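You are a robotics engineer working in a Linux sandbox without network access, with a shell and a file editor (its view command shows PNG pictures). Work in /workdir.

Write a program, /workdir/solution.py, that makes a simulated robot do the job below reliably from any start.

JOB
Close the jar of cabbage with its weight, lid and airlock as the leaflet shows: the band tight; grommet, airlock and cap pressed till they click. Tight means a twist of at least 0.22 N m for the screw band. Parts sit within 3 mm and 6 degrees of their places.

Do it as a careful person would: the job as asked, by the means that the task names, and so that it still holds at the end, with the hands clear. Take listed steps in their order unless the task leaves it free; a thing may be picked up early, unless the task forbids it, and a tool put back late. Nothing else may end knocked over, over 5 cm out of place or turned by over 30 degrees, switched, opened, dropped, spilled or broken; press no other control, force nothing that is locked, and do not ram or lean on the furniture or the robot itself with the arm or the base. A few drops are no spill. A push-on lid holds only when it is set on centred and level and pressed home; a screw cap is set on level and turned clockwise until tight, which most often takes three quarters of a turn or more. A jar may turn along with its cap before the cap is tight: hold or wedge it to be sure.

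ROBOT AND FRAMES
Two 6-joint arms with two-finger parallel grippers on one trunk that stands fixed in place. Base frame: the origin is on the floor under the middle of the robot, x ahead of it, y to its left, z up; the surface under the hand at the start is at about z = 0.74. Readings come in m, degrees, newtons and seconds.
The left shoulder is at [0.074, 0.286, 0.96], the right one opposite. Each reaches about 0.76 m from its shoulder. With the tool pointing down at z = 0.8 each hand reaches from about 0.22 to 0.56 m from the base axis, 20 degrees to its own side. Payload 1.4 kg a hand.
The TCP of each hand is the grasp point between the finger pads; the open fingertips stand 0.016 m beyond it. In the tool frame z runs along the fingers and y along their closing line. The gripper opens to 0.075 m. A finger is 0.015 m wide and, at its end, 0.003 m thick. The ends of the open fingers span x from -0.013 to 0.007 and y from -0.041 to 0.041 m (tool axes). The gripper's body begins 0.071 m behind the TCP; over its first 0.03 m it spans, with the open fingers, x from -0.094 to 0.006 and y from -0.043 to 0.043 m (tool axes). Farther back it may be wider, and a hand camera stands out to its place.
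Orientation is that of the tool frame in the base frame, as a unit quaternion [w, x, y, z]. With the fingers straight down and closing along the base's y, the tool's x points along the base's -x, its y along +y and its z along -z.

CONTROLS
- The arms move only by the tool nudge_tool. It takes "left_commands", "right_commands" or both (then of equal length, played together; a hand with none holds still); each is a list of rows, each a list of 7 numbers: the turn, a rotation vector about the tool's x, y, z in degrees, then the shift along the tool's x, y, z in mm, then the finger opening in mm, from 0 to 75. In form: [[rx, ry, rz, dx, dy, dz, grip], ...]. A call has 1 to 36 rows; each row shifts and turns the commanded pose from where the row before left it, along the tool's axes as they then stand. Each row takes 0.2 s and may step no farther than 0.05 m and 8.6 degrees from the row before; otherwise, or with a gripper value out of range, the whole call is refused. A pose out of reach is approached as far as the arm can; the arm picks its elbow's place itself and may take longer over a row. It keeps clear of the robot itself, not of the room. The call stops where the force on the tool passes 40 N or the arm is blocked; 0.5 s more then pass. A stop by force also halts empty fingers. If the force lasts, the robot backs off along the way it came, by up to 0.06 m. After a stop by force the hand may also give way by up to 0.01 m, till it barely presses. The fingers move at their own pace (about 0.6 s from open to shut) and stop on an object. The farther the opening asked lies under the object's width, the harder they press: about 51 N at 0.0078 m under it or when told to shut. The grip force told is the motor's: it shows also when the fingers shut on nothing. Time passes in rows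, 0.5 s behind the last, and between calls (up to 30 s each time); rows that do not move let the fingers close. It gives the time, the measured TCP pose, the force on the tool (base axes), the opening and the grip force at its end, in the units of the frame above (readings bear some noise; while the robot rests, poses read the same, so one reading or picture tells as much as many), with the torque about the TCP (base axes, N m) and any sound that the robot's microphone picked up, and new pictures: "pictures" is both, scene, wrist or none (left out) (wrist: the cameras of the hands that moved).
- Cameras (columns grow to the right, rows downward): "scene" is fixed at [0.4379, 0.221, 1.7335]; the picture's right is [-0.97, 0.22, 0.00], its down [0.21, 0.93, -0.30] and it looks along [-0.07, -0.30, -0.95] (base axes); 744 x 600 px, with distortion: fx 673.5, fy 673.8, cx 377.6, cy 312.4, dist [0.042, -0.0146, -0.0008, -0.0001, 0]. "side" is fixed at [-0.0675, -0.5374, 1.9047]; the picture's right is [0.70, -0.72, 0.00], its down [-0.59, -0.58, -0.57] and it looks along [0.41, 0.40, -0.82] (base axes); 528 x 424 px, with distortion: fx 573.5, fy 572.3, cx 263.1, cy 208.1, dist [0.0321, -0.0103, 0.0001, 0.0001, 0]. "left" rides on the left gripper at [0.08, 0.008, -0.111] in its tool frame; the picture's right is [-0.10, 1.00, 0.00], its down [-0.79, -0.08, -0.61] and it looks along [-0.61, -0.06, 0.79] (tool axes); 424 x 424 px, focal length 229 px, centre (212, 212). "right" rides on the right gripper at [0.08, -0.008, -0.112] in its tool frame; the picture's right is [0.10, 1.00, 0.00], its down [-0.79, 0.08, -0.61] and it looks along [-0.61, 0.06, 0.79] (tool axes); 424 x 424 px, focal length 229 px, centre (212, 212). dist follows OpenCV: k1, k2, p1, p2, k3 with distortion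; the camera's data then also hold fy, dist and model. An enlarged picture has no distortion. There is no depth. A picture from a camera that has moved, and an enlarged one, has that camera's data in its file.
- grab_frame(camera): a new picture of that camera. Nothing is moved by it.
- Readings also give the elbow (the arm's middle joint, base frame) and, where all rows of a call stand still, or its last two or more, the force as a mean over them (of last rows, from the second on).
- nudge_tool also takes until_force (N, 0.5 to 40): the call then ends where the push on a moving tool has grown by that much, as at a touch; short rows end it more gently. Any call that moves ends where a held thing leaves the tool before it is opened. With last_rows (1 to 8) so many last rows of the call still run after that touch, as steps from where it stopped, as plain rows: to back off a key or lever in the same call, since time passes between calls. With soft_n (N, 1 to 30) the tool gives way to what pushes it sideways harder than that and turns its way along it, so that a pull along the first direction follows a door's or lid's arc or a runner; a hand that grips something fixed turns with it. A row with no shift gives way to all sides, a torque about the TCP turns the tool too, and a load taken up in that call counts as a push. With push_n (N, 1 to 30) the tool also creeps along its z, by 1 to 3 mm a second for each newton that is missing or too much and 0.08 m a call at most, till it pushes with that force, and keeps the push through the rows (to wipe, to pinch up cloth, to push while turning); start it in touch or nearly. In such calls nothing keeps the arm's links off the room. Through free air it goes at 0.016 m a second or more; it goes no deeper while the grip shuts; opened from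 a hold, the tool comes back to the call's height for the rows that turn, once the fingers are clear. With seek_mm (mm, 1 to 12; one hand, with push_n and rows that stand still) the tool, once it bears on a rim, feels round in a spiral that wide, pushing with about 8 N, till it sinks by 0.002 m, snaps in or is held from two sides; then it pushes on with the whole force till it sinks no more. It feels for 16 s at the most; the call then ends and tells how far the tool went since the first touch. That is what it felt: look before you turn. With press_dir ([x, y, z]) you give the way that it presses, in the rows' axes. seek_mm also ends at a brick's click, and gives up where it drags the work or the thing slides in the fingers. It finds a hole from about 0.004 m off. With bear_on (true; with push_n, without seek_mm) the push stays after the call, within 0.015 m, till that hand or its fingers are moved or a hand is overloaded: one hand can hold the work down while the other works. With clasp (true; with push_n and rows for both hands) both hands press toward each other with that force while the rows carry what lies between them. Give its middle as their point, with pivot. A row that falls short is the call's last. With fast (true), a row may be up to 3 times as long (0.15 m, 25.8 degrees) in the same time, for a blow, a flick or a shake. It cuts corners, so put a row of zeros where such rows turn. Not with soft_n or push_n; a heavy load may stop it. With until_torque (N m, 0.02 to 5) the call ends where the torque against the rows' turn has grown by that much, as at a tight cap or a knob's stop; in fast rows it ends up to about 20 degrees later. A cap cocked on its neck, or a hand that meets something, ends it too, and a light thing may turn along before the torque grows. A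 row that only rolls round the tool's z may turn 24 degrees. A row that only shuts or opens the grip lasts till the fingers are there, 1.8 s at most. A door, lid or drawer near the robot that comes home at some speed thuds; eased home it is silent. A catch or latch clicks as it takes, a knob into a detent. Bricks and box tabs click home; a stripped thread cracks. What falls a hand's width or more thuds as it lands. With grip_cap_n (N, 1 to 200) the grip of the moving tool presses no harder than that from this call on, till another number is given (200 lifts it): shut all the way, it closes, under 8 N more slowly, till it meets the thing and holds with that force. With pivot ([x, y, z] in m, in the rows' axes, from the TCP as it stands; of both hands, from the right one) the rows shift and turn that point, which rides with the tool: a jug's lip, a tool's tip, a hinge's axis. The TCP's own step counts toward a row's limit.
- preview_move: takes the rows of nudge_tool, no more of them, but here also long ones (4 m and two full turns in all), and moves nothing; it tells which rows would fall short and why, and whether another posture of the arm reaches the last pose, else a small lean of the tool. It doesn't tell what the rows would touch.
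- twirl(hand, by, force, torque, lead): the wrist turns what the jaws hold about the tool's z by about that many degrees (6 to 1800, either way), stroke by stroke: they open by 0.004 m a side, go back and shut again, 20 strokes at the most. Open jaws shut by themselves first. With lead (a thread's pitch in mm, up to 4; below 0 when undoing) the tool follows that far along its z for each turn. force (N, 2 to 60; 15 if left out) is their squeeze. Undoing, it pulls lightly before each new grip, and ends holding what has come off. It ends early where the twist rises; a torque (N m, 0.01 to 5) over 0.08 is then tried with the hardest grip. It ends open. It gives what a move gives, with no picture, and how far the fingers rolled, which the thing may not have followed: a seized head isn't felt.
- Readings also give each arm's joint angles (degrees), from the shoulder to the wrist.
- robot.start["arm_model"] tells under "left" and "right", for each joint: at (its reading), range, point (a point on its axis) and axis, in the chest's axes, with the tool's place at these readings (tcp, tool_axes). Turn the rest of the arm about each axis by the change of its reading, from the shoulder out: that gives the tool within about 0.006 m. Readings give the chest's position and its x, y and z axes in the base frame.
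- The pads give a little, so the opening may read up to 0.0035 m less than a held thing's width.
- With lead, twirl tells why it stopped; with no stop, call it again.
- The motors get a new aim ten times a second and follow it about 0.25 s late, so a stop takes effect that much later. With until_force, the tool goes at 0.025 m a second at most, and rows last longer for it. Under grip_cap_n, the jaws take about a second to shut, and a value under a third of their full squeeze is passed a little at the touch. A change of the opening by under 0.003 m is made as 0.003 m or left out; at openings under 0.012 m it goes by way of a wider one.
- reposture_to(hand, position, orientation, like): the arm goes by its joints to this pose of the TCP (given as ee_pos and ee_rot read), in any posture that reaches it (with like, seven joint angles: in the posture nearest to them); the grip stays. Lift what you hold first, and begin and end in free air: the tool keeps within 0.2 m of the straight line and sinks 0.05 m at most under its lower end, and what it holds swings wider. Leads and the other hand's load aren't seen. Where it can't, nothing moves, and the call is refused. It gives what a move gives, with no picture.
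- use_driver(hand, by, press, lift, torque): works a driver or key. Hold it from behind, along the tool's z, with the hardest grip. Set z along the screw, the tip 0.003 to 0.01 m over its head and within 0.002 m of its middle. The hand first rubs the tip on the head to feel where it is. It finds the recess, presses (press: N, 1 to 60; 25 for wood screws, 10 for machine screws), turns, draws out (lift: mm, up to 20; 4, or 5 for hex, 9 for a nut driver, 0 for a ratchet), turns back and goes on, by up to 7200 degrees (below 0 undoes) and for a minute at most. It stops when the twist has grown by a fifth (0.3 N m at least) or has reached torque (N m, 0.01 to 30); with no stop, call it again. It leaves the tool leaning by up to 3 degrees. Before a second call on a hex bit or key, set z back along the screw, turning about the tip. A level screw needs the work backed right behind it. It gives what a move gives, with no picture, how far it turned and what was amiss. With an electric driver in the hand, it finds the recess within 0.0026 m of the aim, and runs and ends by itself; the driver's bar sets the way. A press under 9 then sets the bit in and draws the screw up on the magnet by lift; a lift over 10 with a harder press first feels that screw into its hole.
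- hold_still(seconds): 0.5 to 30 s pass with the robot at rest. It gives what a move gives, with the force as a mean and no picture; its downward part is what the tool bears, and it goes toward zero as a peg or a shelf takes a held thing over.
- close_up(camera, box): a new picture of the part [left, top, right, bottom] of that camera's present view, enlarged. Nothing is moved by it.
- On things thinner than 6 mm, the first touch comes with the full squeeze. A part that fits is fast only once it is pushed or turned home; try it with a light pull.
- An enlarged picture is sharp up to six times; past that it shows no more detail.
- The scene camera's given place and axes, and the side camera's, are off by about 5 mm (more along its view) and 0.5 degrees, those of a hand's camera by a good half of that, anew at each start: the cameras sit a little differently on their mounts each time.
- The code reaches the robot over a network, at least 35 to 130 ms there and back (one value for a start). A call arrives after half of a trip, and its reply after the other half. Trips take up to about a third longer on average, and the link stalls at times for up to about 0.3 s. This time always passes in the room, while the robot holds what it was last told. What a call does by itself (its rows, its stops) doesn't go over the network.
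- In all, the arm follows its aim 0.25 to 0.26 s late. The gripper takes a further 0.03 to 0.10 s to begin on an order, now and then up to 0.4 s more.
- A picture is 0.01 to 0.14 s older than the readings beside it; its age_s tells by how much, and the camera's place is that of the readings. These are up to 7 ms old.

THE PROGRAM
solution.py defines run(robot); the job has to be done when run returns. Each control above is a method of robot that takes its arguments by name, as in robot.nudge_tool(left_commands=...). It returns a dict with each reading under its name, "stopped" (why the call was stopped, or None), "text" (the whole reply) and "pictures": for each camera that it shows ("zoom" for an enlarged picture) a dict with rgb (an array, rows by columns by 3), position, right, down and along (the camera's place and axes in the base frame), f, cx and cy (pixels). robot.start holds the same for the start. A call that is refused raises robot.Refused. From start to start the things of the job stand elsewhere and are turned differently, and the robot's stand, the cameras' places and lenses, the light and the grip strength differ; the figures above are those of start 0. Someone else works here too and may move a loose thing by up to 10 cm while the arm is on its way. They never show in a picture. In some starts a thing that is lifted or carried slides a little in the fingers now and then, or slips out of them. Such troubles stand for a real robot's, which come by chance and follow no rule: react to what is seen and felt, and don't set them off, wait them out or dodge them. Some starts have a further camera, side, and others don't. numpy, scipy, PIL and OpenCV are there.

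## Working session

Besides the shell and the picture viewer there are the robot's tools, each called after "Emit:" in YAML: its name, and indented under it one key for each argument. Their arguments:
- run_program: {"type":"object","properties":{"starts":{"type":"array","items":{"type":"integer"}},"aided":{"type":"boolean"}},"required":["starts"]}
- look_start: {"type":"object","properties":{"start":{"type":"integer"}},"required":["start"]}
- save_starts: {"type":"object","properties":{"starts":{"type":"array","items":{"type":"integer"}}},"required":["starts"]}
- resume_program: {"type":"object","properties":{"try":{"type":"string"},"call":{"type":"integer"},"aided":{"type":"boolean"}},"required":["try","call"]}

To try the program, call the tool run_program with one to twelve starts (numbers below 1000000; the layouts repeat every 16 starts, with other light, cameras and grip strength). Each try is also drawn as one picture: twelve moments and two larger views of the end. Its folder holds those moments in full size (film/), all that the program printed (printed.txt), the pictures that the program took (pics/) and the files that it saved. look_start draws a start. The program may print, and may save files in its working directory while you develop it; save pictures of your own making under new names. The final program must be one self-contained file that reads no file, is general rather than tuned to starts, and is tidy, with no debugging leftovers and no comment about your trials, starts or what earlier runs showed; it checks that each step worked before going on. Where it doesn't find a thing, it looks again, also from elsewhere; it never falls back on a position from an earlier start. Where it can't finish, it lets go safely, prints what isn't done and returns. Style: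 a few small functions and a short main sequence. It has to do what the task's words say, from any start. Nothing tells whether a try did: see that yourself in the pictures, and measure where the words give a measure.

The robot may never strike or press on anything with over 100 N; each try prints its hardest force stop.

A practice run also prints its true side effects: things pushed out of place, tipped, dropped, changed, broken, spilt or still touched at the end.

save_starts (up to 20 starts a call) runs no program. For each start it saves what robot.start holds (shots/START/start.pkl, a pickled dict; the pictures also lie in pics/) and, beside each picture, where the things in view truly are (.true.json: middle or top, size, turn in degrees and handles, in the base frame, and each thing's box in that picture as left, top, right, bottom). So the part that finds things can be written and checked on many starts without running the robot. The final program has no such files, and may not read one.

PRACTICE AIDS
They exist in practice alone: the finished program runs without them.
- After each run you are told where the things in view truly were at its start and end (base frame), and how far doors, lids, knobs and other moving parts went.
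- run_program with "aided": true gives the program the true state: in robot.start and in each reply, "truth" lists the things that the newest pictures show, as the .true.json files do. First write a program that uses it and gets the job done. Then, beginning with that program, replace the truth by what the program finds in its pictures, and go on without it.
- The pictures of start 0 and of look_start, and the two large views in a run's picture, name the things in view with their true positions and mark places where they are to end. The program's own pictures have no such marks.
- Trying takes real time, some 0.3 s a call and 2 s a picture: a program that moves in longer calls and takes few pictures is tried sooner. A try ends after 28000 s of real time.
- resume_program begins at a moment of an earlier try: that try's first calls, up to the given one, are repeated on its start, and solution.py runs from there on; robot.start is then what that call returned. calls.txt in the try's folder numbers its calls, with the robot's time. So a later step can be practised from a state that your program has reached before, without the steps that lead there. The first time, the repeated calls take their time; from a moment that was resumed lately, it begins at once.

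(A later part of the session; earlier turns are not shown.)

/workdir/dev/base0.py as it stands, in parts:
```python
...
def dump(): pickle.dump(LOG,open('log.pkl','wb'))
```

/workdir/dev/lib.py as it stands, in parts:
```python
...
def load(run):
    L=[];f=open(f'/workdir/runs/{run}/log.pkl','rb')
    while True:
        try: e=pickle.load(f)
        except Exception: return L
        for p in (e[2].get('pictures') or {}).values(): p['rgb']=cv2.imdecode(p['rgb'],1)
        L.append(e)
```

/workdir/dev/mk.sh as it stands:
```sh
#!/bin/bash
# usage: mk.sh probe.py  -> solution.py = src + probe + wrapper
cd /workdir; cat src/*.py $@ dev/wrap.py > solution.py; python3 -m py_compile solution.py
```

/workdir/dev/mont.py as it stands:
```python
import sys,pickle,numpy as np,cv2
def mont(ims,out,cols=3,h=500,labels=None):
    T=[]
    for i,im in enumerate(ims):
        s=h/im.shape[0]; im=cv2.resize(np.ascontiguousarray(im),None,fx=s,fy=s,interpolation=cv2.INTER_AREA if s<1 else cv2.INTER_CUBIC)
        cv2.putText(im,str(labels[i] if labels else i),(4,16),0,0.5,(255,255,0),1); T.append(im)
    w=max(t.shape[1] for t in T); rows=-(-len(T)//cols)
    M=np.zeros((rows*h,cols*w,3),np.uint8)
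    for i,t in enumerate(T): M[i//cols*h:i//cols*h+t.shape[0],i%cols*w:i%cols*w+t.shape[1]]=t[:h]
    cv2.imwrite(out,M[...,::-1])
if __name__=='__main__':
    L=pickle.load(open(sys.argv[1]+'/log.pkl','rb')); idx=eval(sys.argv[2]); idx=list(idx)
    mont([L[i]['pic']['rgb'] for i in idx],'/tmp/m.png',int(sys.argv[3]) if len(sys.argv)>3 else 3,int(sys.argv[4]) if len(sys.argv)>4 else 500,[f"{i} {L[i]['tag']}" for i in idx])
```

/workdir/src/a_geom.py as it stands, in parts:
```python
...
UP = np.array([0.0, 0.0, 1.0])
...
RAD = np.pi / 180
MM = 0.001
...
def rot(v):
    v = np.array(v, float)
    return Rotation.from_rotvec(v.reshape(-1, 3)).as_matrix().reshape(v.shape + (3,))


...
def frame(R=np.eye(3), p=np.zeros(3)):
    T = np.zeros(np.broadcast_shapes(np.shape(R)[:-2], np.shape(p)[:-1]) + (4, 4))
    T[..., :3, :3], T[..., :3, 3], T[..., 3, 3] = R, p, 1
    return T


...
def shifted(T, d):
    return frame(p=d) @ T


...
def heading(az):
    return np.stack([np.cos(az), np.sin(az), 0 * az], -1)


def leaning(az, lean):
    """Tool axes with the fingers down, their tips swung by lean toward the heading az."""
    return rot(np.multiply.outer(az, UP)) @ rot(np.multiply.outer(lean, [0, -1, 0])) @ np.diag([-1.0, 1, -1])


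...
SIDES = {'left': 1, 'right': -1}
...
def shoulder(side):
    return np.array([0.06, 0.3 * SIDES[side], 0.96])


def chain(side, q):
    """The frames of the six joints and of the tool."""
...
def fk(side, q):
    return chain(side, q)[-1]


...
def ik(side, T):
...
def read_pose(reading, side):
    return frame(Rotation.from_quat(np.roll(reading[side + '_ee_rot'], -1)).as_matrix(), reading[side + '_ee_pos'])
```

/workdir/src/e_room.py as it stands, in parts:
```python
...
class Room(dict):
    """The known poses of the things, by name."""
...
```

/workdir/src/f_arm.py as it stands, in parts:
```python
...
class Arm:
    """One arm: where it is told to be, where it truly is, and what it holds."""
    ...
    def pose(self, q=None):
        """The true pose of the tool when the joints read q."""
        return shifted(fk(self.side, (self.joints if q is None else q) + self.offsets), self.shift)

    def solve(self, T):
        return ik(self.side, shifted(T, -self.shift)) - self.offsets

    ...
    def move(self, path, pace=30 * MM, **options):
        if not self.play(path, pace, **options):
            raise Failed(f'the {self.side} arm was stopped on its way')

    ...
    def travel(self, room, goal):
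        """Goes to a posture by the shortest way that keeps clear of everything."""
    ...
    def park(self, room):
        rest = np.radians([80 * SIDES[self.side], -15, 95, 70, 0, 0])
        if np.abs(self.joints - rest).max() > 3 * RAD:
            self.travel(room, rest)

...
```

Emit:
run_program:
  starts: [10,45]
  aided: true

```text
start 10: the program ran to its end; ended at 193 s after 166 calls; force stops 0; side effects: none; picture: runs/011_start10/film.png
truly, at the start (base frame, m): fermenting jar middle [0.491, 0.033, 0.821], turned 24.0 degrees; clay weight middle [0.485, 0.172, 0.768], turned -84.0 degrees; sealing ring middle [0.454, 0.286, 0.762], turned -164.0 degrees; pierced lid middle [0.393, 0.163, 0.766], turned -84.0 degrees; float bell middle [0.434, -0.144, 0.774], turned 45.0 degrees; screw band middle [0.384, 0.254, 0.768], turned -84.0 degrees; rubber grommet middle [0.394, -0.124, 0.758], turned -90.0 degrees; airlock body middle [0.493, -0.259, 0.757], turned -99.0 degrees; airlock cap middle [0.372, -0.19, 0.764], turned 33.0 degrees; airlock board middle [0.43, -0.16, 0.749], turned -90.0 degrees; lid board middle [0.434, 0.213, 0.749], turned -84.0 degrees
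truly, at the end (base frame, m): fermenting jar middle [0.491, 0.033, 0.821], turned 24.0 degrees; clay weight middle [0.485, 0.172, 0.768], turned -84.0 degrees; sealing ring middle [0.454, 0.286, 0.762], turned -164.0 degrees; pierced lid middle [0.393, 0.163, 0.766], turned -84.0 degrees; float bell middle [0.434, -0.144, 0.774], turned 45.0 degrees; screw band middle [0.384, 0.254, 0.768], turned -84.0 degrees; rubber grommet middle [0.394, -0.124, 0.758], turned -90.0 degrees; airlock body middle [0.493, -0.259, 0.757], turned -99.0 degrees; airlock cap middle [0.372, -0.19, 0.764], turned 33.0 degrees

start 45: the program ran to its end; ended at 11 s after 5 calls; force stops 0; side effects: none; picture: runs/011_start45/film.png
truly, at the start (base frame, m): fermenting jar middle [0.568, -0.128, 0.821], turned -14.0 degrees; clay weight middle [0.61, 0.068, 0.768], turned 160.0 degrees; sealing ring middle [0.54, 0.175, 0.762], turned 158.0 degrees; pierced lid middle [0.468, 0.041, 0.766], turned 166.0 degrees; float bell middle [0.562, -0.24, 0.774], turned 83.0 degrees; screw band middle [0.438, 0.148, 0.768], turned 118.0 degrees; rubber grommet middle [0.497, -0.274, 0.758], turned -88.0 degrees; airlock body middle [0.593, -0.445, 0.757], turned -167.0 degrees; airlock cap middle [0.512, -0.328, 0.764], turned -137.0 degrees; airlock board middle [0.534, -0.309, 0.749], turned -88.0 degrees
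truly, at the end (base frame, m): fermenting jar middle [0.568, -0.128, 0.821], turned -14.0 degrees; clay weight middle [0.61, 0.068, 0.768], turned 160.0 degrees; sealing ring middle [0.54, 0.175, 0.762], turned 158.0 degrees; pierced lid middle [0.468, 0.041, 0.766], turned 166.0 degrees; float bell middle [0.562, -0.24, 0.774], turned 83.0 degrees; screw band middle [0.438, 0.148, 0.768], turned 118.0 degrees; rubber grommet middle [0.497, -0.274, 0.758], turned -88.0 degrees; airlock body middle [0.593, -0.445, 0.757], turned -167.0 degrees; airlock cap middle [0.512, -0.328, 0.764], turned -137.0 degrees
```

```bash
cd /workdir; cat runs/011_start*/out.txt
```

```text
['jar', 'weight', 'ring', 'lid', 'bell', 'band', 'grommet', 'body', 'cap', 'airlock board', 'lid board']
right mount [ 5.22  1.47 -4.82]
7 2 change [-1.38  9.38 -0.88 -0.95 -1.5  -0.44] off [ 0.26 -0.09 -0.04 -0.93 -1.62  0.35] [-6.24 11.05 -1.71]
9 1 change [ 1.61 -7.87  3.62  0.38 -0.07  1.05] off [ 0.54  0.65  0.98 -2.59 -1.01 -0.29] [-4.83  1.11 10.02]
11 1 change [ 0.83 -3.03 -0.7   0.85 -0.01 -0.12] off [-0.75 -0.46  1.2  -2.05 -0.14 -1.32] [-4.77  4.66  3.27]
13 1 change [-5.09 -0.5  -3.04 -0.63  0.24  0.46] off [ 0.42  0.32  0.26 -1.26 -0.59 -0.68] [-1.77 -0.45  3.52]
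15 1 change [-1.85  0.6  -0.16  0.51 -0.19 -0.17] off [ 0.42  0.23  0.95 -2.23 -0.48 -0.39] [-3.42 -0.44  5.71]
17 2 change [-0.07  0.13  0.21 -0.16  0.    0.09] off [ 0.47  0.11  1.27 -2.45 -0.64 -0.43] [-2.9   0.76  7.04]
[np.float64(2.7), np.float64(1.2), np.float64(1.7), np.float64(0.5), np.float64(0.5), np.float64(1.5), np.float64(1.5), np.float64(1.7), np.float64(1.5), np.float64(0.8)] [-0.07 -0.19  0.1  -0.31  0.15 -0.05]
[np.float64(0.5), np.float64(1.5), np.float64(0.8), np.float64(1.2), np.float64(0.7), np.float64(1.3), np.float64(0.3)] [-0.11 -0.26 -0.11 -0.08 -0.   -0.05]
[np.float64(3.9), np.float64(2.7), np.float64(0.8), np.float64(1.1), np.float64(1.5), np.float64(0.9), np.float64(0.9), np.float64(0.7), np.float64(1.6), np.float64(1.1)] [-0.06  0.23 -0.22 -0.1   0.12  0.05]
[np.float64(2.7), np.float64(1.3), np.float64(1.5), np.float64(1.2), np.float64(0.3)] [-0.03 -0.08 -0.24 -0.01  0.04 -0.02]
[np.float64(0.6), np.float64(0.8), np.float64(0.7), np.float64(1.0), np.float64(1.2), np.float64(1.7), np.float64(1.7), np.float64(1.4), np.float64(0.5), np.float64(0.9)] [-0.14  0.1  -0.1  -0.04  0.27 -0.01]
[np.float64(1.3), np.float64(0.8), np.float64(0.9), np.float64(0.7), np.float64(1.4), np.float64(1.7), np.float64(1.8), np.float64(0.8), np.float64(1.2), np.float64(0.9)] [-0.06  0.16 -0.29  0.08 -0.05  0.08]
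[np.float64(1.2), np.float64(1.2), np.float64(2.3), np.float64(2.0), np.float64(1.8), np.float64(3.4), np.float64(1.2), np.float64(1.0), np.float64(2.5), np.float64(1.6)] [-0.11  0.16 -0.19 -0.1   0.19 -0.06]
[np.float64(1.0), np.float64(1.0), np.float64(3.5), np.float64(1.2), np.float64(1.6), np.float64(2.2), np.float64(1.1), np.float64(0.9), np.float64(1.1), np.float64(0.9)] [-0.23  0.   -0.33  0.09  0.2  -0.03]
left mount [-4.21  1.9   2.06]
96 2 change [-0.26 -0.47  2.76 -1.92 -0.01  4.87] off [ 0.39 -0.12 -0.06 -0.29 -0.85 -4.83] [-1.38  4.21  1.5 ]
98 1 change [-0.86 -1.22 -1.34 -0.12 -0.24  0.47] off [ 0.48  0.04 -0.56 -0.05 -0.79 -5.26] [-4.01  3.72 -1.56]
100 2 change [-1.35 -1.04  1.57  0.35 -0.21 -0.16] off [ 0.32 -0.12 -0.29 -0.26 -0.43 -5.55] [-5.08  3.11 -0.05]
102 1 change [ 2.    0.28 -4.19  0.5   0.   -0.5 ] off [ 0.43  1.5  -0.6  -1.11 -0.59 -4.97] [-6.7   6.13  5.91]
104 2 change [-0.94 -1.65 -0.88 -0.09 -0.21 -0.28] off [ 0.1   0.41  0.56 -1.44 -0.64 -5.19] [-3.76  6.3   5.68]
106 1 change [ 1.32 -1.29 -0.5  -0.17 -0.07  0.27] off [ 0.34  0.27 -0.34 -0.49 -0.75 -5.38] [-4.7   4.65  0.97]
[np.float64(1.4), np.float64(0.4)] [-0.02 -0.05  0.01 -0.1  -0.08  0.01]
[np.float64(1.1), np.float64(0.1)] [-0.08 -0.04 -0.09 -0.03  0.04 -0.01]
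[np.float64(0.5), np.float64(0.5), np.float64(1.1), np.float64(1.3), np.float64(1.3), np.float64(1.5), np.float64(0.5), np.float64(1.2), np.float64(0.9), np.float64(0.6)] [-0.21  0.04 -0.43  0.36  0.13  0.  ]
[np.float64(3.2), np.float64(1.7), np.float64(0.6), np.float64(1.1), np.float64(0.5), np.float64(1.2), np.float64(0.6), np.float64(1.1), np.float64(0.5), np.float64(0.9)] [-0.01  0.19 -0.14 -0.09 -0.02 -0.01]
[np.float64(3.0), np.float64(2.0), np.float64(0.9), np.float64(1.4), np.float64(1.4), np.float64(1.4), np.float64(1.8), np.float64(1.0), np.float64(0.8), np.float64(0.9)] [-0.1  -0.13 -0.18  0.    0.11 -0.1 ]
[np.float64(4.2), np.float64(1.1), np.float64(1.0), np.float64(0.5), np.float64(0.6), np.float64(1.3), np.float64(2.0), np.float64(1.3), np.float64(1.1), np.float64(3.0)] [-0.09  0.26 -0.23 -0.09  0.03 -0.07]
[np.float64(2.4), np.float64(1.2), np.float64(1.1), np.float64(0.3)] [-0.02 -0.18 -0.   -0.2  -0.11 -0.04]
[np.float64(1.0), np.float64(0.7), np.float64(1.5), np.float64(1.1), np.float64(1.3), np.float64(1.5), np.float64(0.8), np.float64(0.5), np.float64(0.4)] [-0.1   0.02  0.06 -0.07  0.15 -0.09]
calls 166 cpu 4
['jar', 'weight', 'ring', 'lid', 'bell', 'band', 'grommet', 'body', 'cap', 'airlock board']
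right mount [2.41 0.21 2.03]
Traceback (most recent call last):
  File "solution.py", line 886, in run
    try: _main(SPY)
         ~~~~~^^^^^
  File "solution.py", line 845, in run
    boards=sorted(BOARDS,key=lambda b:-room[b][1,3]*SIDES[a.side])
  File "solution.py", line 845, in <lambda>
    boards=sorted(BOARDS,key=lambda b:-room[b][1,3]*SIDES[a.side])
                                       ~~~~^^^
KeyError: 'lid board'
calls 5 cpu 0
```

```bash
cd /workdir; cat > dev/j1.py <<'E'
exec(open('/workdir/dev/lib.py').read())
def aims(run):
    L=load(run);T={s:fk(s,ik(s,read_pose(L[0][2],s))) for s in SIDES};out={s:[] for s in SIDES}
    for n,kw,r in L[1:]:
        if n!='nudge_tool': continue
        for s in SIDES:
            if s+'_commands' in kw:
                for row in kw[s+'_commands']: T[s]=T[s]@frame(rot(np.radians(row[:3])),np.array(row[3:6])*MM)
                out[s].append((ik(s,T[s]),ik(s,read_pose(r,s)),len(kw[s+'_commands']),r['clock']))
    return out
if __name__=='__main__':
  D=aims('011_start10');seqs=[]
  for s in SIDES: seqs.append([(a,m) for a,m,n,t in D[s] if n<4])
  for n in (0,16):
    for side,L in pickle.load(open(f'runs/007_start{n}/log.pkl','rb')).items():
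        for tag in('r0','r1'): seqs.append([(e[1],e[2]) for e in L if e[0]==tag])
  ims=[]
  for j in range(6):
    im=np.full((400,400,3),255,np.uint8);cv2.line(im,(0,200),(400,200),0);cv2.line(im,(200,0),(200,400),0);cv2.line(im,(0,400),(400,0),(200,200,200))
    for k in range(-2,3): cv2.line(im,(200+k*80,195),(200+k*80,205),0)
    for k,S in enumerate(seqs):
        for (a0,m0),(a1,m1) in zip(S,S[1:]):
            x,y=(a1-m0)[j]/RAD,(m1-m0)[j]/RAD
            cv2.circle(im,(int(200+x*160),int(200-y*160)),2,[(255,0,0),(0,160,0)][k] if k<2 else (120,120,255),-1)
    ims.append(im)
  mont(ims,'/tmp/m.png',3,400,[f'j{j+1}' for j in range(6)])
  pickle.dump(seqs,open('/tmp/seqs.pkl','wb'))
E
python3 dev/j1.py
```

```text
(no output)
```

View /tmp/m.png

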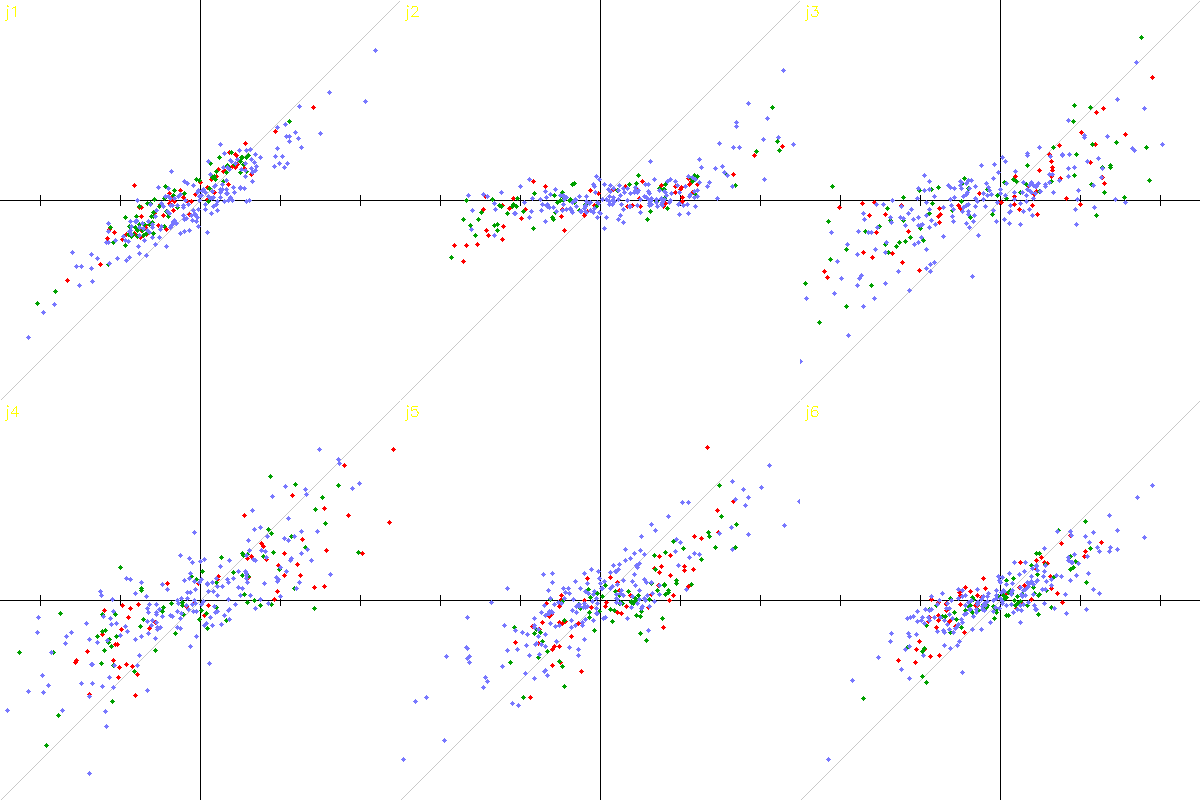

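```bash
cd /workdir; cat > dev/j2.py <<'E'
exec(open('/workdir/dev/j1.py').read().split("if __name__")[0])
L=load('011_start10');D=aims('011_start10')
for s in SIDES:
    R=[r for n,kw,r in L[1:] if n=='nudge_tool' and s+'_commands' in kw]
    idx=[i for i,d in enumerate(D[s]) if d[2]<4][8:34]
    print(s)
    for i in idx:
        a,m,n,t=D[s][i];r=R[i];j=np.array(r[s+'_joint angles']);p=D[s][i-1]
        el=chain(s,m)[2][:3,3]-r[s+'_elbow'];jp=np.array(R[i-1][s+'_joint angles'])
        print(n,(a-p[1])[:5]/RAD,(m-p[1])[:5]/RAD,(j-jp)[[0,1,3,4,5]],el*1000)
    break
E
python3 dev/j2.py
```

```text
left
1 [-0.19 -0.23 -0.8   0.4   0.37] [ 0.04 -0.06 -0.36  0.33  0.27] [ 0.   0.  -0.4  0.3  0.1] [-0.34  0.53  0.06]
1 [-0.34  0.27  0.42 -0.51 -0.34] [-0.16  0.12  0.01 -0.28 -0.02] [ 0.1  0.   0.1 -0.4 -0.1] [ 0.01  0.08 -0.06]
1 [ 0.18 -0.54  0.51  0.11 -0.39] [ 0.3   0.01 -0.03  0.13 -0.27] [-0.2  0.   0.   0.1 -0.1] [ 0.25  0.43 -0.07]
1 [-0.56 -0.61  0.64 -0.39  0.3 ] [-0.19 -0.25  0.57 -0.46 -0.05] [ 0.1 -0.1  0.4 -0.3  0. ] [ 0.26  0.53 -0.11]
1 [-0.24  0.56 -0.86  0.72  0.44] [-0.03  0.1  -0.02  0.08  0.16] [0.1 0.1 0.  0.2 0.1] [-0.37  0.18 -0.12]
1 [-0.12  0.4  -1.    0.78  0.17] [ 0.06 -0.04 -0.04  0.08 -0.04] [-0.1 -0.1 -0.1  0.1  0. ] [-0.49  0.34 -0.07]
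1 [-0.36  0.56 -1.1   0.79  0.32] [-0.05  0.14 -0.45  0.31  0.03] [ 0.1  0.1 -0.2  0.   0. ] [ 0.02 -0.02 -0.22]
1 [ 0.47  1.14 -1.87  1.01 -0.38] [ 0.43  0.34 -1.1   0.29 -0.19] [-0.5  0.4 -1.3  0.5 -0.2] [-0.37 -0.   -0.58]
1 [ 0.05  0.96 -0.13  0.78 -0.26] [ 0.    0.28  0.04  0.57 -0.04] [0.  0.3 0.1 0.5 0. ] [-0.56  0.31  0.11]
1 [ 0.07  0.5  -0.37 -0.49 -0.25] [ 0.13  0.07 -0.09 -0.18 -0.39] [-0.1  0.  -0.1 -0.2 -0.4] [-0.21  0.33  0.04]
1 [-0.37 -0.04  0.09 -0.44  0.64] [-0.19 -0.03 -0.03 -0.05  0.38] [ 0.2  0.   0.1 -0.2  0.4] [-0.47  0.15  0.07]
1 [ 0.2   0.23  0.2  -0.49 -0.13] [ 0.21  0.07 -0.04 -0.03 -0.15] [-0.2  0.   0.   0.  -0.1] [-0.07  0.28  0.  ]
1 [-0.37 -0.24  0.33 -0.54  0.34] [-0.24 -0.11  0.19 -0.38  0.2 ] [ 0.2  0.   0.  -0.2  0.1] [-0.65  0.2   0.12]
1 [ 0.28  0.51 -0.38  0.41 -0.24] [ 0.19  0.08 -0.14  0.25 -0.14] [-0.2  0.   0.   0.1 -0.1] [-0.21  0.29  0.03]
1 [-0.21 -0.1   0.32 -0.28  0.11] [-0.18 -0.1   0.15 -0.14  0.11] [0.2 0.  0.  0.  0. ] [-0.72  0.25  0.14]
1 [ 0.32  0.61 -0.38  0.3  -0.24] [ 0.16  0.1  -0.1   0.26  0.  ] [-0.2  0.  -0.1  0.2  0. ] [-0.22  0.25  0.03]
1 [-0.05 -0.09  0.25 -0.51 -0.29] [-0.01 -0.09  0.19 -0.42 -0.41] [ 0.1  0.   0.2 -0.3 -0.2] [-0.57  0.42  0.13]
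1 [-0.58 -0.83  0.61  0.53  0.74] [-0.24 -0.28  0.55  0.15  0.42] [ 0.2 -0.3  0.5  0.1  0.4] [ 0.25 -0.38 -0.56]
1 [-0.41 -0.69 -0.79  0.49  0.4 ] [ 0.09 -0.22 -0.01  0.21 -0.17] [ 0.  -0.2  0.   0.2 -0.1] [-0.56  0.21 -0.32]
1 [-0.62 -0.41 -0.85  0.11  0.73] [-0.4   0.12 -0.33  0.15  0.56] [ 0.3  0.  -0.2  0.   0.4] [ 0.82 -0.44 -0.45]
1 [ 0.22 -0.71  0.31 -0.4  -0.3 ] [ 0.2  -0.19  0.28 -0.6  -0.09] [-0.2 -0.2  0.3 -0.5 -0.1] [ 0.21  0.22 -0.24]
1 [-0.29 -0.01 -0.77  0.91 -0.28] [-0.09  0.04 -0.21  0.84 -0.29] [ 0.1  0.1 -0.2  0.8 -0.1] [ 0.33  0.02 -0.29]
1 [ 0.05 -0.37  0.19 -0.6   0.44] [ 0.08 -0.07  0.09 -0.06  0.28] [-0.1  0.   0.   0.   0. ] [ 0.12  0.26 -0.22]
1 [-0.26  0.16 -0.25 -0.69 -0.25] [-0.16  0.08 -0.05 -0.59 -0.14] [ 0.2  0.   0.  -0.6  0. ] [ 0.34 -0.12 -0.31]
1 [ 0.23 -0.47  0.09  0.53  0.11] [ 0.28 -0.06  0.02  0.29 -0.08] [-0.3  0.   0.   0.3  0. ] [ 0.3   0.35 -0.25]
1 [-0.48 -0.06 -0.   -0.03  0.36] [-0.25  0.06 -0.01 -0.02  0.09] [0.3 0.  0.  0.  0. ] [ 0.36 -0.08 -0.31]
```

```bash
cd /workdir; cat > dev/j3.py <<'E'
exec(open('/workdir/dev/j1.py').read().split("if __name__")[0])
np.set_printoptions(precision=3)
L=load('011_start10');D=aims('011_start10')
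seqs=[]
for s in SIDES:
    R=[r for n,kw,r in L[1:] if n=='nudge_tool' and s+'_commands' in kw]
    A=np.array([r[s+'_joint angles'] for r in R])[:,[0,1,3,4,5,6]]-[0,0,0,0,90,0];M=np.array([d[1] for d in D[s]])/RAD
    sg=np.sign((A*M).sum(0));A*=sg;print(s,sg,'ik-rep',(M-A).mean(0),(M-A).std(0))
    P=np.array([r[s+'_ee_pos'] for r in R]);E=np.array([r[s+'_elbow'] for r in R])
    F=chain(s,A*RAD);print(' tcp',((F[-1][:,:3,3]-P)/MM).mean(0),((F[-1][:,:3,3]-P)/MM).std(0),' elbow',((F[2][:,:3,3]-E)/MM).mean(0),((F[2][:,:3,3]-E)/MM).std(0))
    Q=[]
    for a,p,e in zip(A*RAD,P,E):
        def res(q):
            F=chain(s,q);return np.r_[(q-a)/(.03*RAD),(F[-1][:3,3]-p)/(.1*MM),(F[2][:3,3]-e)/(.05*MM)]
        r=least_squares(res,a);Q.append(np.r_[r.x,r.fun])
    Q=np.array(Q);print(' res',Q[:,6:].std(0))
    seqs.append([(d[0],q[:6]) for d,q in zip(D[s],Q) if d[2]<4])
ims=[]
for j in range(6):
    im=np.full((400,400,3),255,np.uint8);cv2.line(im,(0,200),(400,200),0);cv2.line(im,(200,0),(200,400),0);cv2.line(im,(0,400),(400,0),(200,200,200))
    for k in range(-2,3): cv2.line(im,(200+k*80,195),(200+k*80,205),0)
    for k,S in enumerate(seqs):
        for (a0,m0),(a1,m1) in zip(S,S[1:]):
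            x,y=(a1-m0)[j]/RAD,(m1-m0)[j]/RAD
            cv2.circle(im,(int(200+x*160),int(200-y*160)),2,[(255,0,0),(0,160,0)][k],-1)
    ims.append(im)
mont(ims,'/tmp/m.png',3,330,[f'j{j+1}' for j in range(6)])
E
python3 dev/j3.py
```

```text
left [-1.  1.  1.  1.  1. -1.] ik-rep [-0.001 -0.007  0.023 -0.02   0.012  0.003] [0.036 0.045 0.072 0.083 0.079 0.049]
 tcp [ 0.022 -0.038  0.064] [0.185 0.268 0.277]  elbow [-0.085  0.103 -0.02 ] [0.297 0.272 0.296]
 res [1.25  1.838 1.485 0.807 0.896 0.233 1.384 1.261 1.678 2.645 3.631 5.298]
right [ 1.  1.  1.  1. -1.  1.] ik-rep [ 0.005 -0.01   0.007 -0.003 -0.013  0.002] [0.037 0.052 0.087 0.088 0.075 0.051]
 tcp [ 0.012  0.016 -0.036] [0.236 0.235 0.306]  elbow [-0.008 -0.041  0.133] [0.323 0.296 0.189]
 res [1.408 1.659 1.27  0.804 1.464 0.38  1.417 1.643 1.419 3.576 3.97  3.616]
```

View /tmp/m.png

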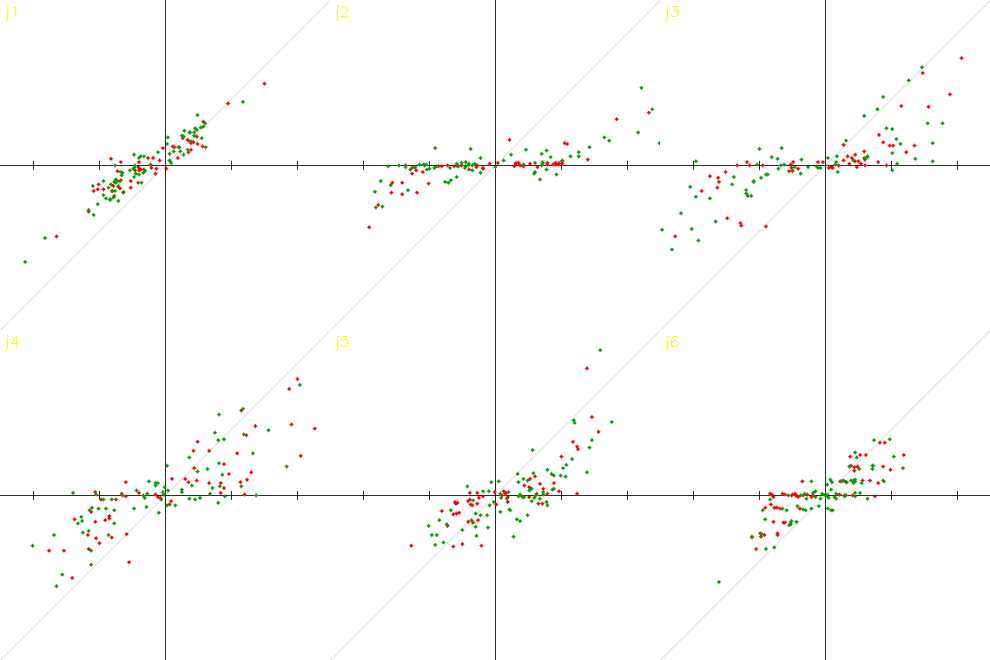

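```bash
cd /workdir; cat > dev/p5.py <<'E'
def run(robot):
    arms=[Arm(robot,s) for s in('right','left')];arms[0].other,arms[1].other=arms[1],arms[0]
    for a in arms: a.park(Room())
    for a,(lean,r,z) in zip(arms,((25,.5,.93),(45,.58,.97))):
        az=35*RAD*SIDES[a.side];T0=frame(leaning(az,lean*RAD),shoulder(a.side)*[1,1,0]+heading(az)*r+UP*z);a.travel(Room(),a.solve(T0))
        B=rot(UP*az);print(a.side,(a.solve(shifted(T0,UP*.015))-a.solve(T0))/RAD)
        def err(T): return ((a.pose()-T)[:3,3]@B/MM).round(1)
        for pace,up,side in((2,15,0),(5,15,0),(5,15,1),(10,20,1)):
            c=np.zeros(6);out=[]
            for k,dz in enumerate((0,0,0,0,0,-2,-4,-6,-8)):
                T=shifted(T0,UP*dz*MM);top=a.solve(shifted(T0,UP*up*MM))+c;wig=np.radians([.6,0,0,0,1,1])*side
                path=[top+wig,top+wig,top]+[a.solve(shifted(T0,UP*h*MM))+c for h in np.r_[np.arange(up-pace,dz+.1,-pace),dz]]
                a.move(path);out.append(err(T))
                if k<4: c=c+0.8*(a.solve(T)-a.joints)
            print(pace,up,side,c/RAD,*out)
        out=[]
        a.move(path[:3]+[a.solve(T0)+c]);out.append(err(T0))
        for k in range(1,9): T=shifted(T0,-UP*1.5*MM*k);a.move([a.solve(T)+c]);out.append(err(T))
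        print('steps',*out)
        a.park(Room())
E
dev/mk.sh dev/p5.py
```

```text
(no output)
```

Emit:
run_program:
  starts: [10]
  aided: true

```text
start 10: the program ran to its end; ended at 204 s after 96 calls; force stops 0; side effects: none; picture: runs/012_start10/film.png
truly, at the start (base frame, m): fermenting jar middle [0.491, 0.033, 0.821], turned 24.0 degrees; clay weight middle [0.485, 0.172, 0.768], turned -84.0 degrees; sealing ring middle [0.454, 0.286, 0.762], turned -164.0 degrees; pierced lid middle [0.393, 0.163, 0.766], turned -84.0 degrees; float bell middle [0.434, -0.144, 0.774], turned 45.0 degrees; screw band middle [0.384, 0.254, 0.768], turned -84.0 degrees; rubber grommet middle [0.394, -0.124, 0.758], turned -90.0 degrees; airlock body middle [0.493, -0.259, 0.757], turned -99.0 degrees; airlock cap middle [0.372, -0.19, 0.764], turned 33.0 degrees; airlock board middle [0.43, -0.16, 0.749], turned -90.0 degrees; lid board middle [0.434, 0.213, 0.749], turned -84.0 degrees
truly, at the end (base frame, m): fermenting jar middle [0.491, 0.033, 0.821], turned 24.0 degrees; clay weight middle [0.485, 0.172, 0.768], turned -84.0 degrees; sealing ring middle [0.454, 0.286, 0.762], turned -164.0 degrees; pierced lid middle [0.393, 0.163, 0.766], turned -84.0 degrees; float bell middle [0.434, -0.144, 0.774], turned 45.0 degrees; screw band middle [0.384, 0.254, 0.768], turned -84.0 degrees; rubber grommet middle [0.394, -0.124, 0.758], turned -90.0 degrees; airlock body middle [0.493, -0.259, 0.757], turned -99.0 degrees; airlock cap middle [0.372, -0.19, 0.764], turned 33.0 degrees
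```

```bash
cd /workdir; cat runs/012_start*/out.txt
```

```text
right [ 0.    0.15 -3.66  3.51  0.    0.  ]
2 15 0 [ 0.04  0.36 -0.05 -0.14  0.13 -0.13] [-0.  -0.4  6.7] [ 0.3 -0.3  0.2] [-0.1 -0.1 -0.1] [-1.   0.  -3.5] [ 0.5 -0.2  1.8] [ 1.3 -0.2  2.2] [ 1.  -0.7  2.2] [ 1.6 -0.3  4. ] [ 2.  -0.3  4.6]
5 15 0 [ 0.06 -0.55  1.8  -1.32 -0.06  0.18] [ 1.6 -0.3  4.5] [-0.6 -0.7  0.7] [0.9 0.4 0.3] [ 0.2 -0.  -0.7] [-1.2 -0.1 -5.2] [-0.3 -0.4 -2.2] [ 0.7  0.2 -0.9] [ 0.4  0.3 -1.9] [ 0.5 -0.  -1.2]
5 15 1 [-0.03 -0.53  1.32 -0.91 -0.18 -0.03] [2.3 1.2 5.9] [0.6 0.1 1.7] [ 0.1  0.2 -1.7] [-1.4 -0.5 -3.7] [ 0.1  0.1 -1.1] [-0.1 -0.1 -0.2] [ 0.2 -0.1 -1.9] [-0.4 -0.2 -2.5] [ 0.4 -0.6  0.8]
10 20 1 [ 0.08 -0.42  1.74 -1.14 -0.17 -0.15] [2.  0.2 6.3] [-0.3  0.8 -0.4] [-0.7 -0.4 -2.2] [ 1.6 -0.7  2.3] [-0.   0.8  0. ] [0.2 0.3 0.6] [-1.4  0.1 -4.1] [-0.1  0.  -2.2] [-0.2  0.1 -0.2]
steps [-0.4  0.1 -1.8] [-0.5 -0.1 -1.5] [-0.9 -0.1 -2.1] [-0.1 -0.1 -0.4] [-0.1 -0.2  0.1] [-0.8 -0.2 -1.7] [-1.1 -0.3 -2.1] [-1.1 -0.4 -2.4] [-1.1 -0.4 -1. ]
left [ 0.    0.29 -3.9   3.61  0.    0.  ]
2 15 0 [-0.04 -0.04  0.84 -0.87  0.12  0.28] [-0.3  0.4  3. ] [ 0.2 -0.4  1.2] [-0.3  0.1 -1.6] [ 0.1 -0.3  1.5] [ 0.9 -0.3  2.4] [0.9 0.1 1.6] [0.9 0.1 2.2] [1.2 0.3 2.3] [1.9 0.6 3.7]
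5 15 0 [-0.16 -1.43  2.33 -1.83  0.17 -0.13] [2.2 0.7 6.5] [-0.5  0.6 -4.3] [ 0.9 -0.1 -2.5] [-0.7  0.4 -2.8] [ 0.5 -0.2 -3.2] [ 0.4  0.7 -1.8] [ 0.3 -0.3 -0.2] [-0.4 -0.8 -2.6] [-1.   0.2 -2. ]
5 15 1 [-0.23 -1.    1.94 -1.43 -0.28 -0.13] [1.6 2.2 8.3] [-0.6  1.3 -6.1] [ 0.1  0.1 -0.6] [ 0.8  0.5 -1.6] [-0.1 -0.4 -2.4] [-0.1 -0.3 -4.6] [-0.1 -0.6 -2. ] [-0.1 -0.8 -0.9] [-0.7 -0.6 -1.4]
10 20 1 [-0.17 -1.4   1.74 -1.44 -0.18 -0.18] [0.6 2.6 2.7] [ 0.7  0.5 -0.7] [ 0.3  0.6 -5.3] [-0.4 -0.8 -3.4] [ 0.2  0.8 -0.3] [ 0.5 -0.2  3.9] [-0.1  0.1  1. ] [0.2 0.3 5.3] [ 0.6 -0.2  3.8]
steps [ 0.6 -0.   5. ] [ 0.5 -0.5  3.4] [-0.2 -0.4  1.7] [ 0.2 -0.4  2.8] [-0.2 -0.4  1.3] [ 0.2 -0.4  2.6] [ 0.3 -0.4  4.1] [-0.6 -0.4  1.7] [-0.2 -0.7  2.1]
calls 96 cpu 1
```

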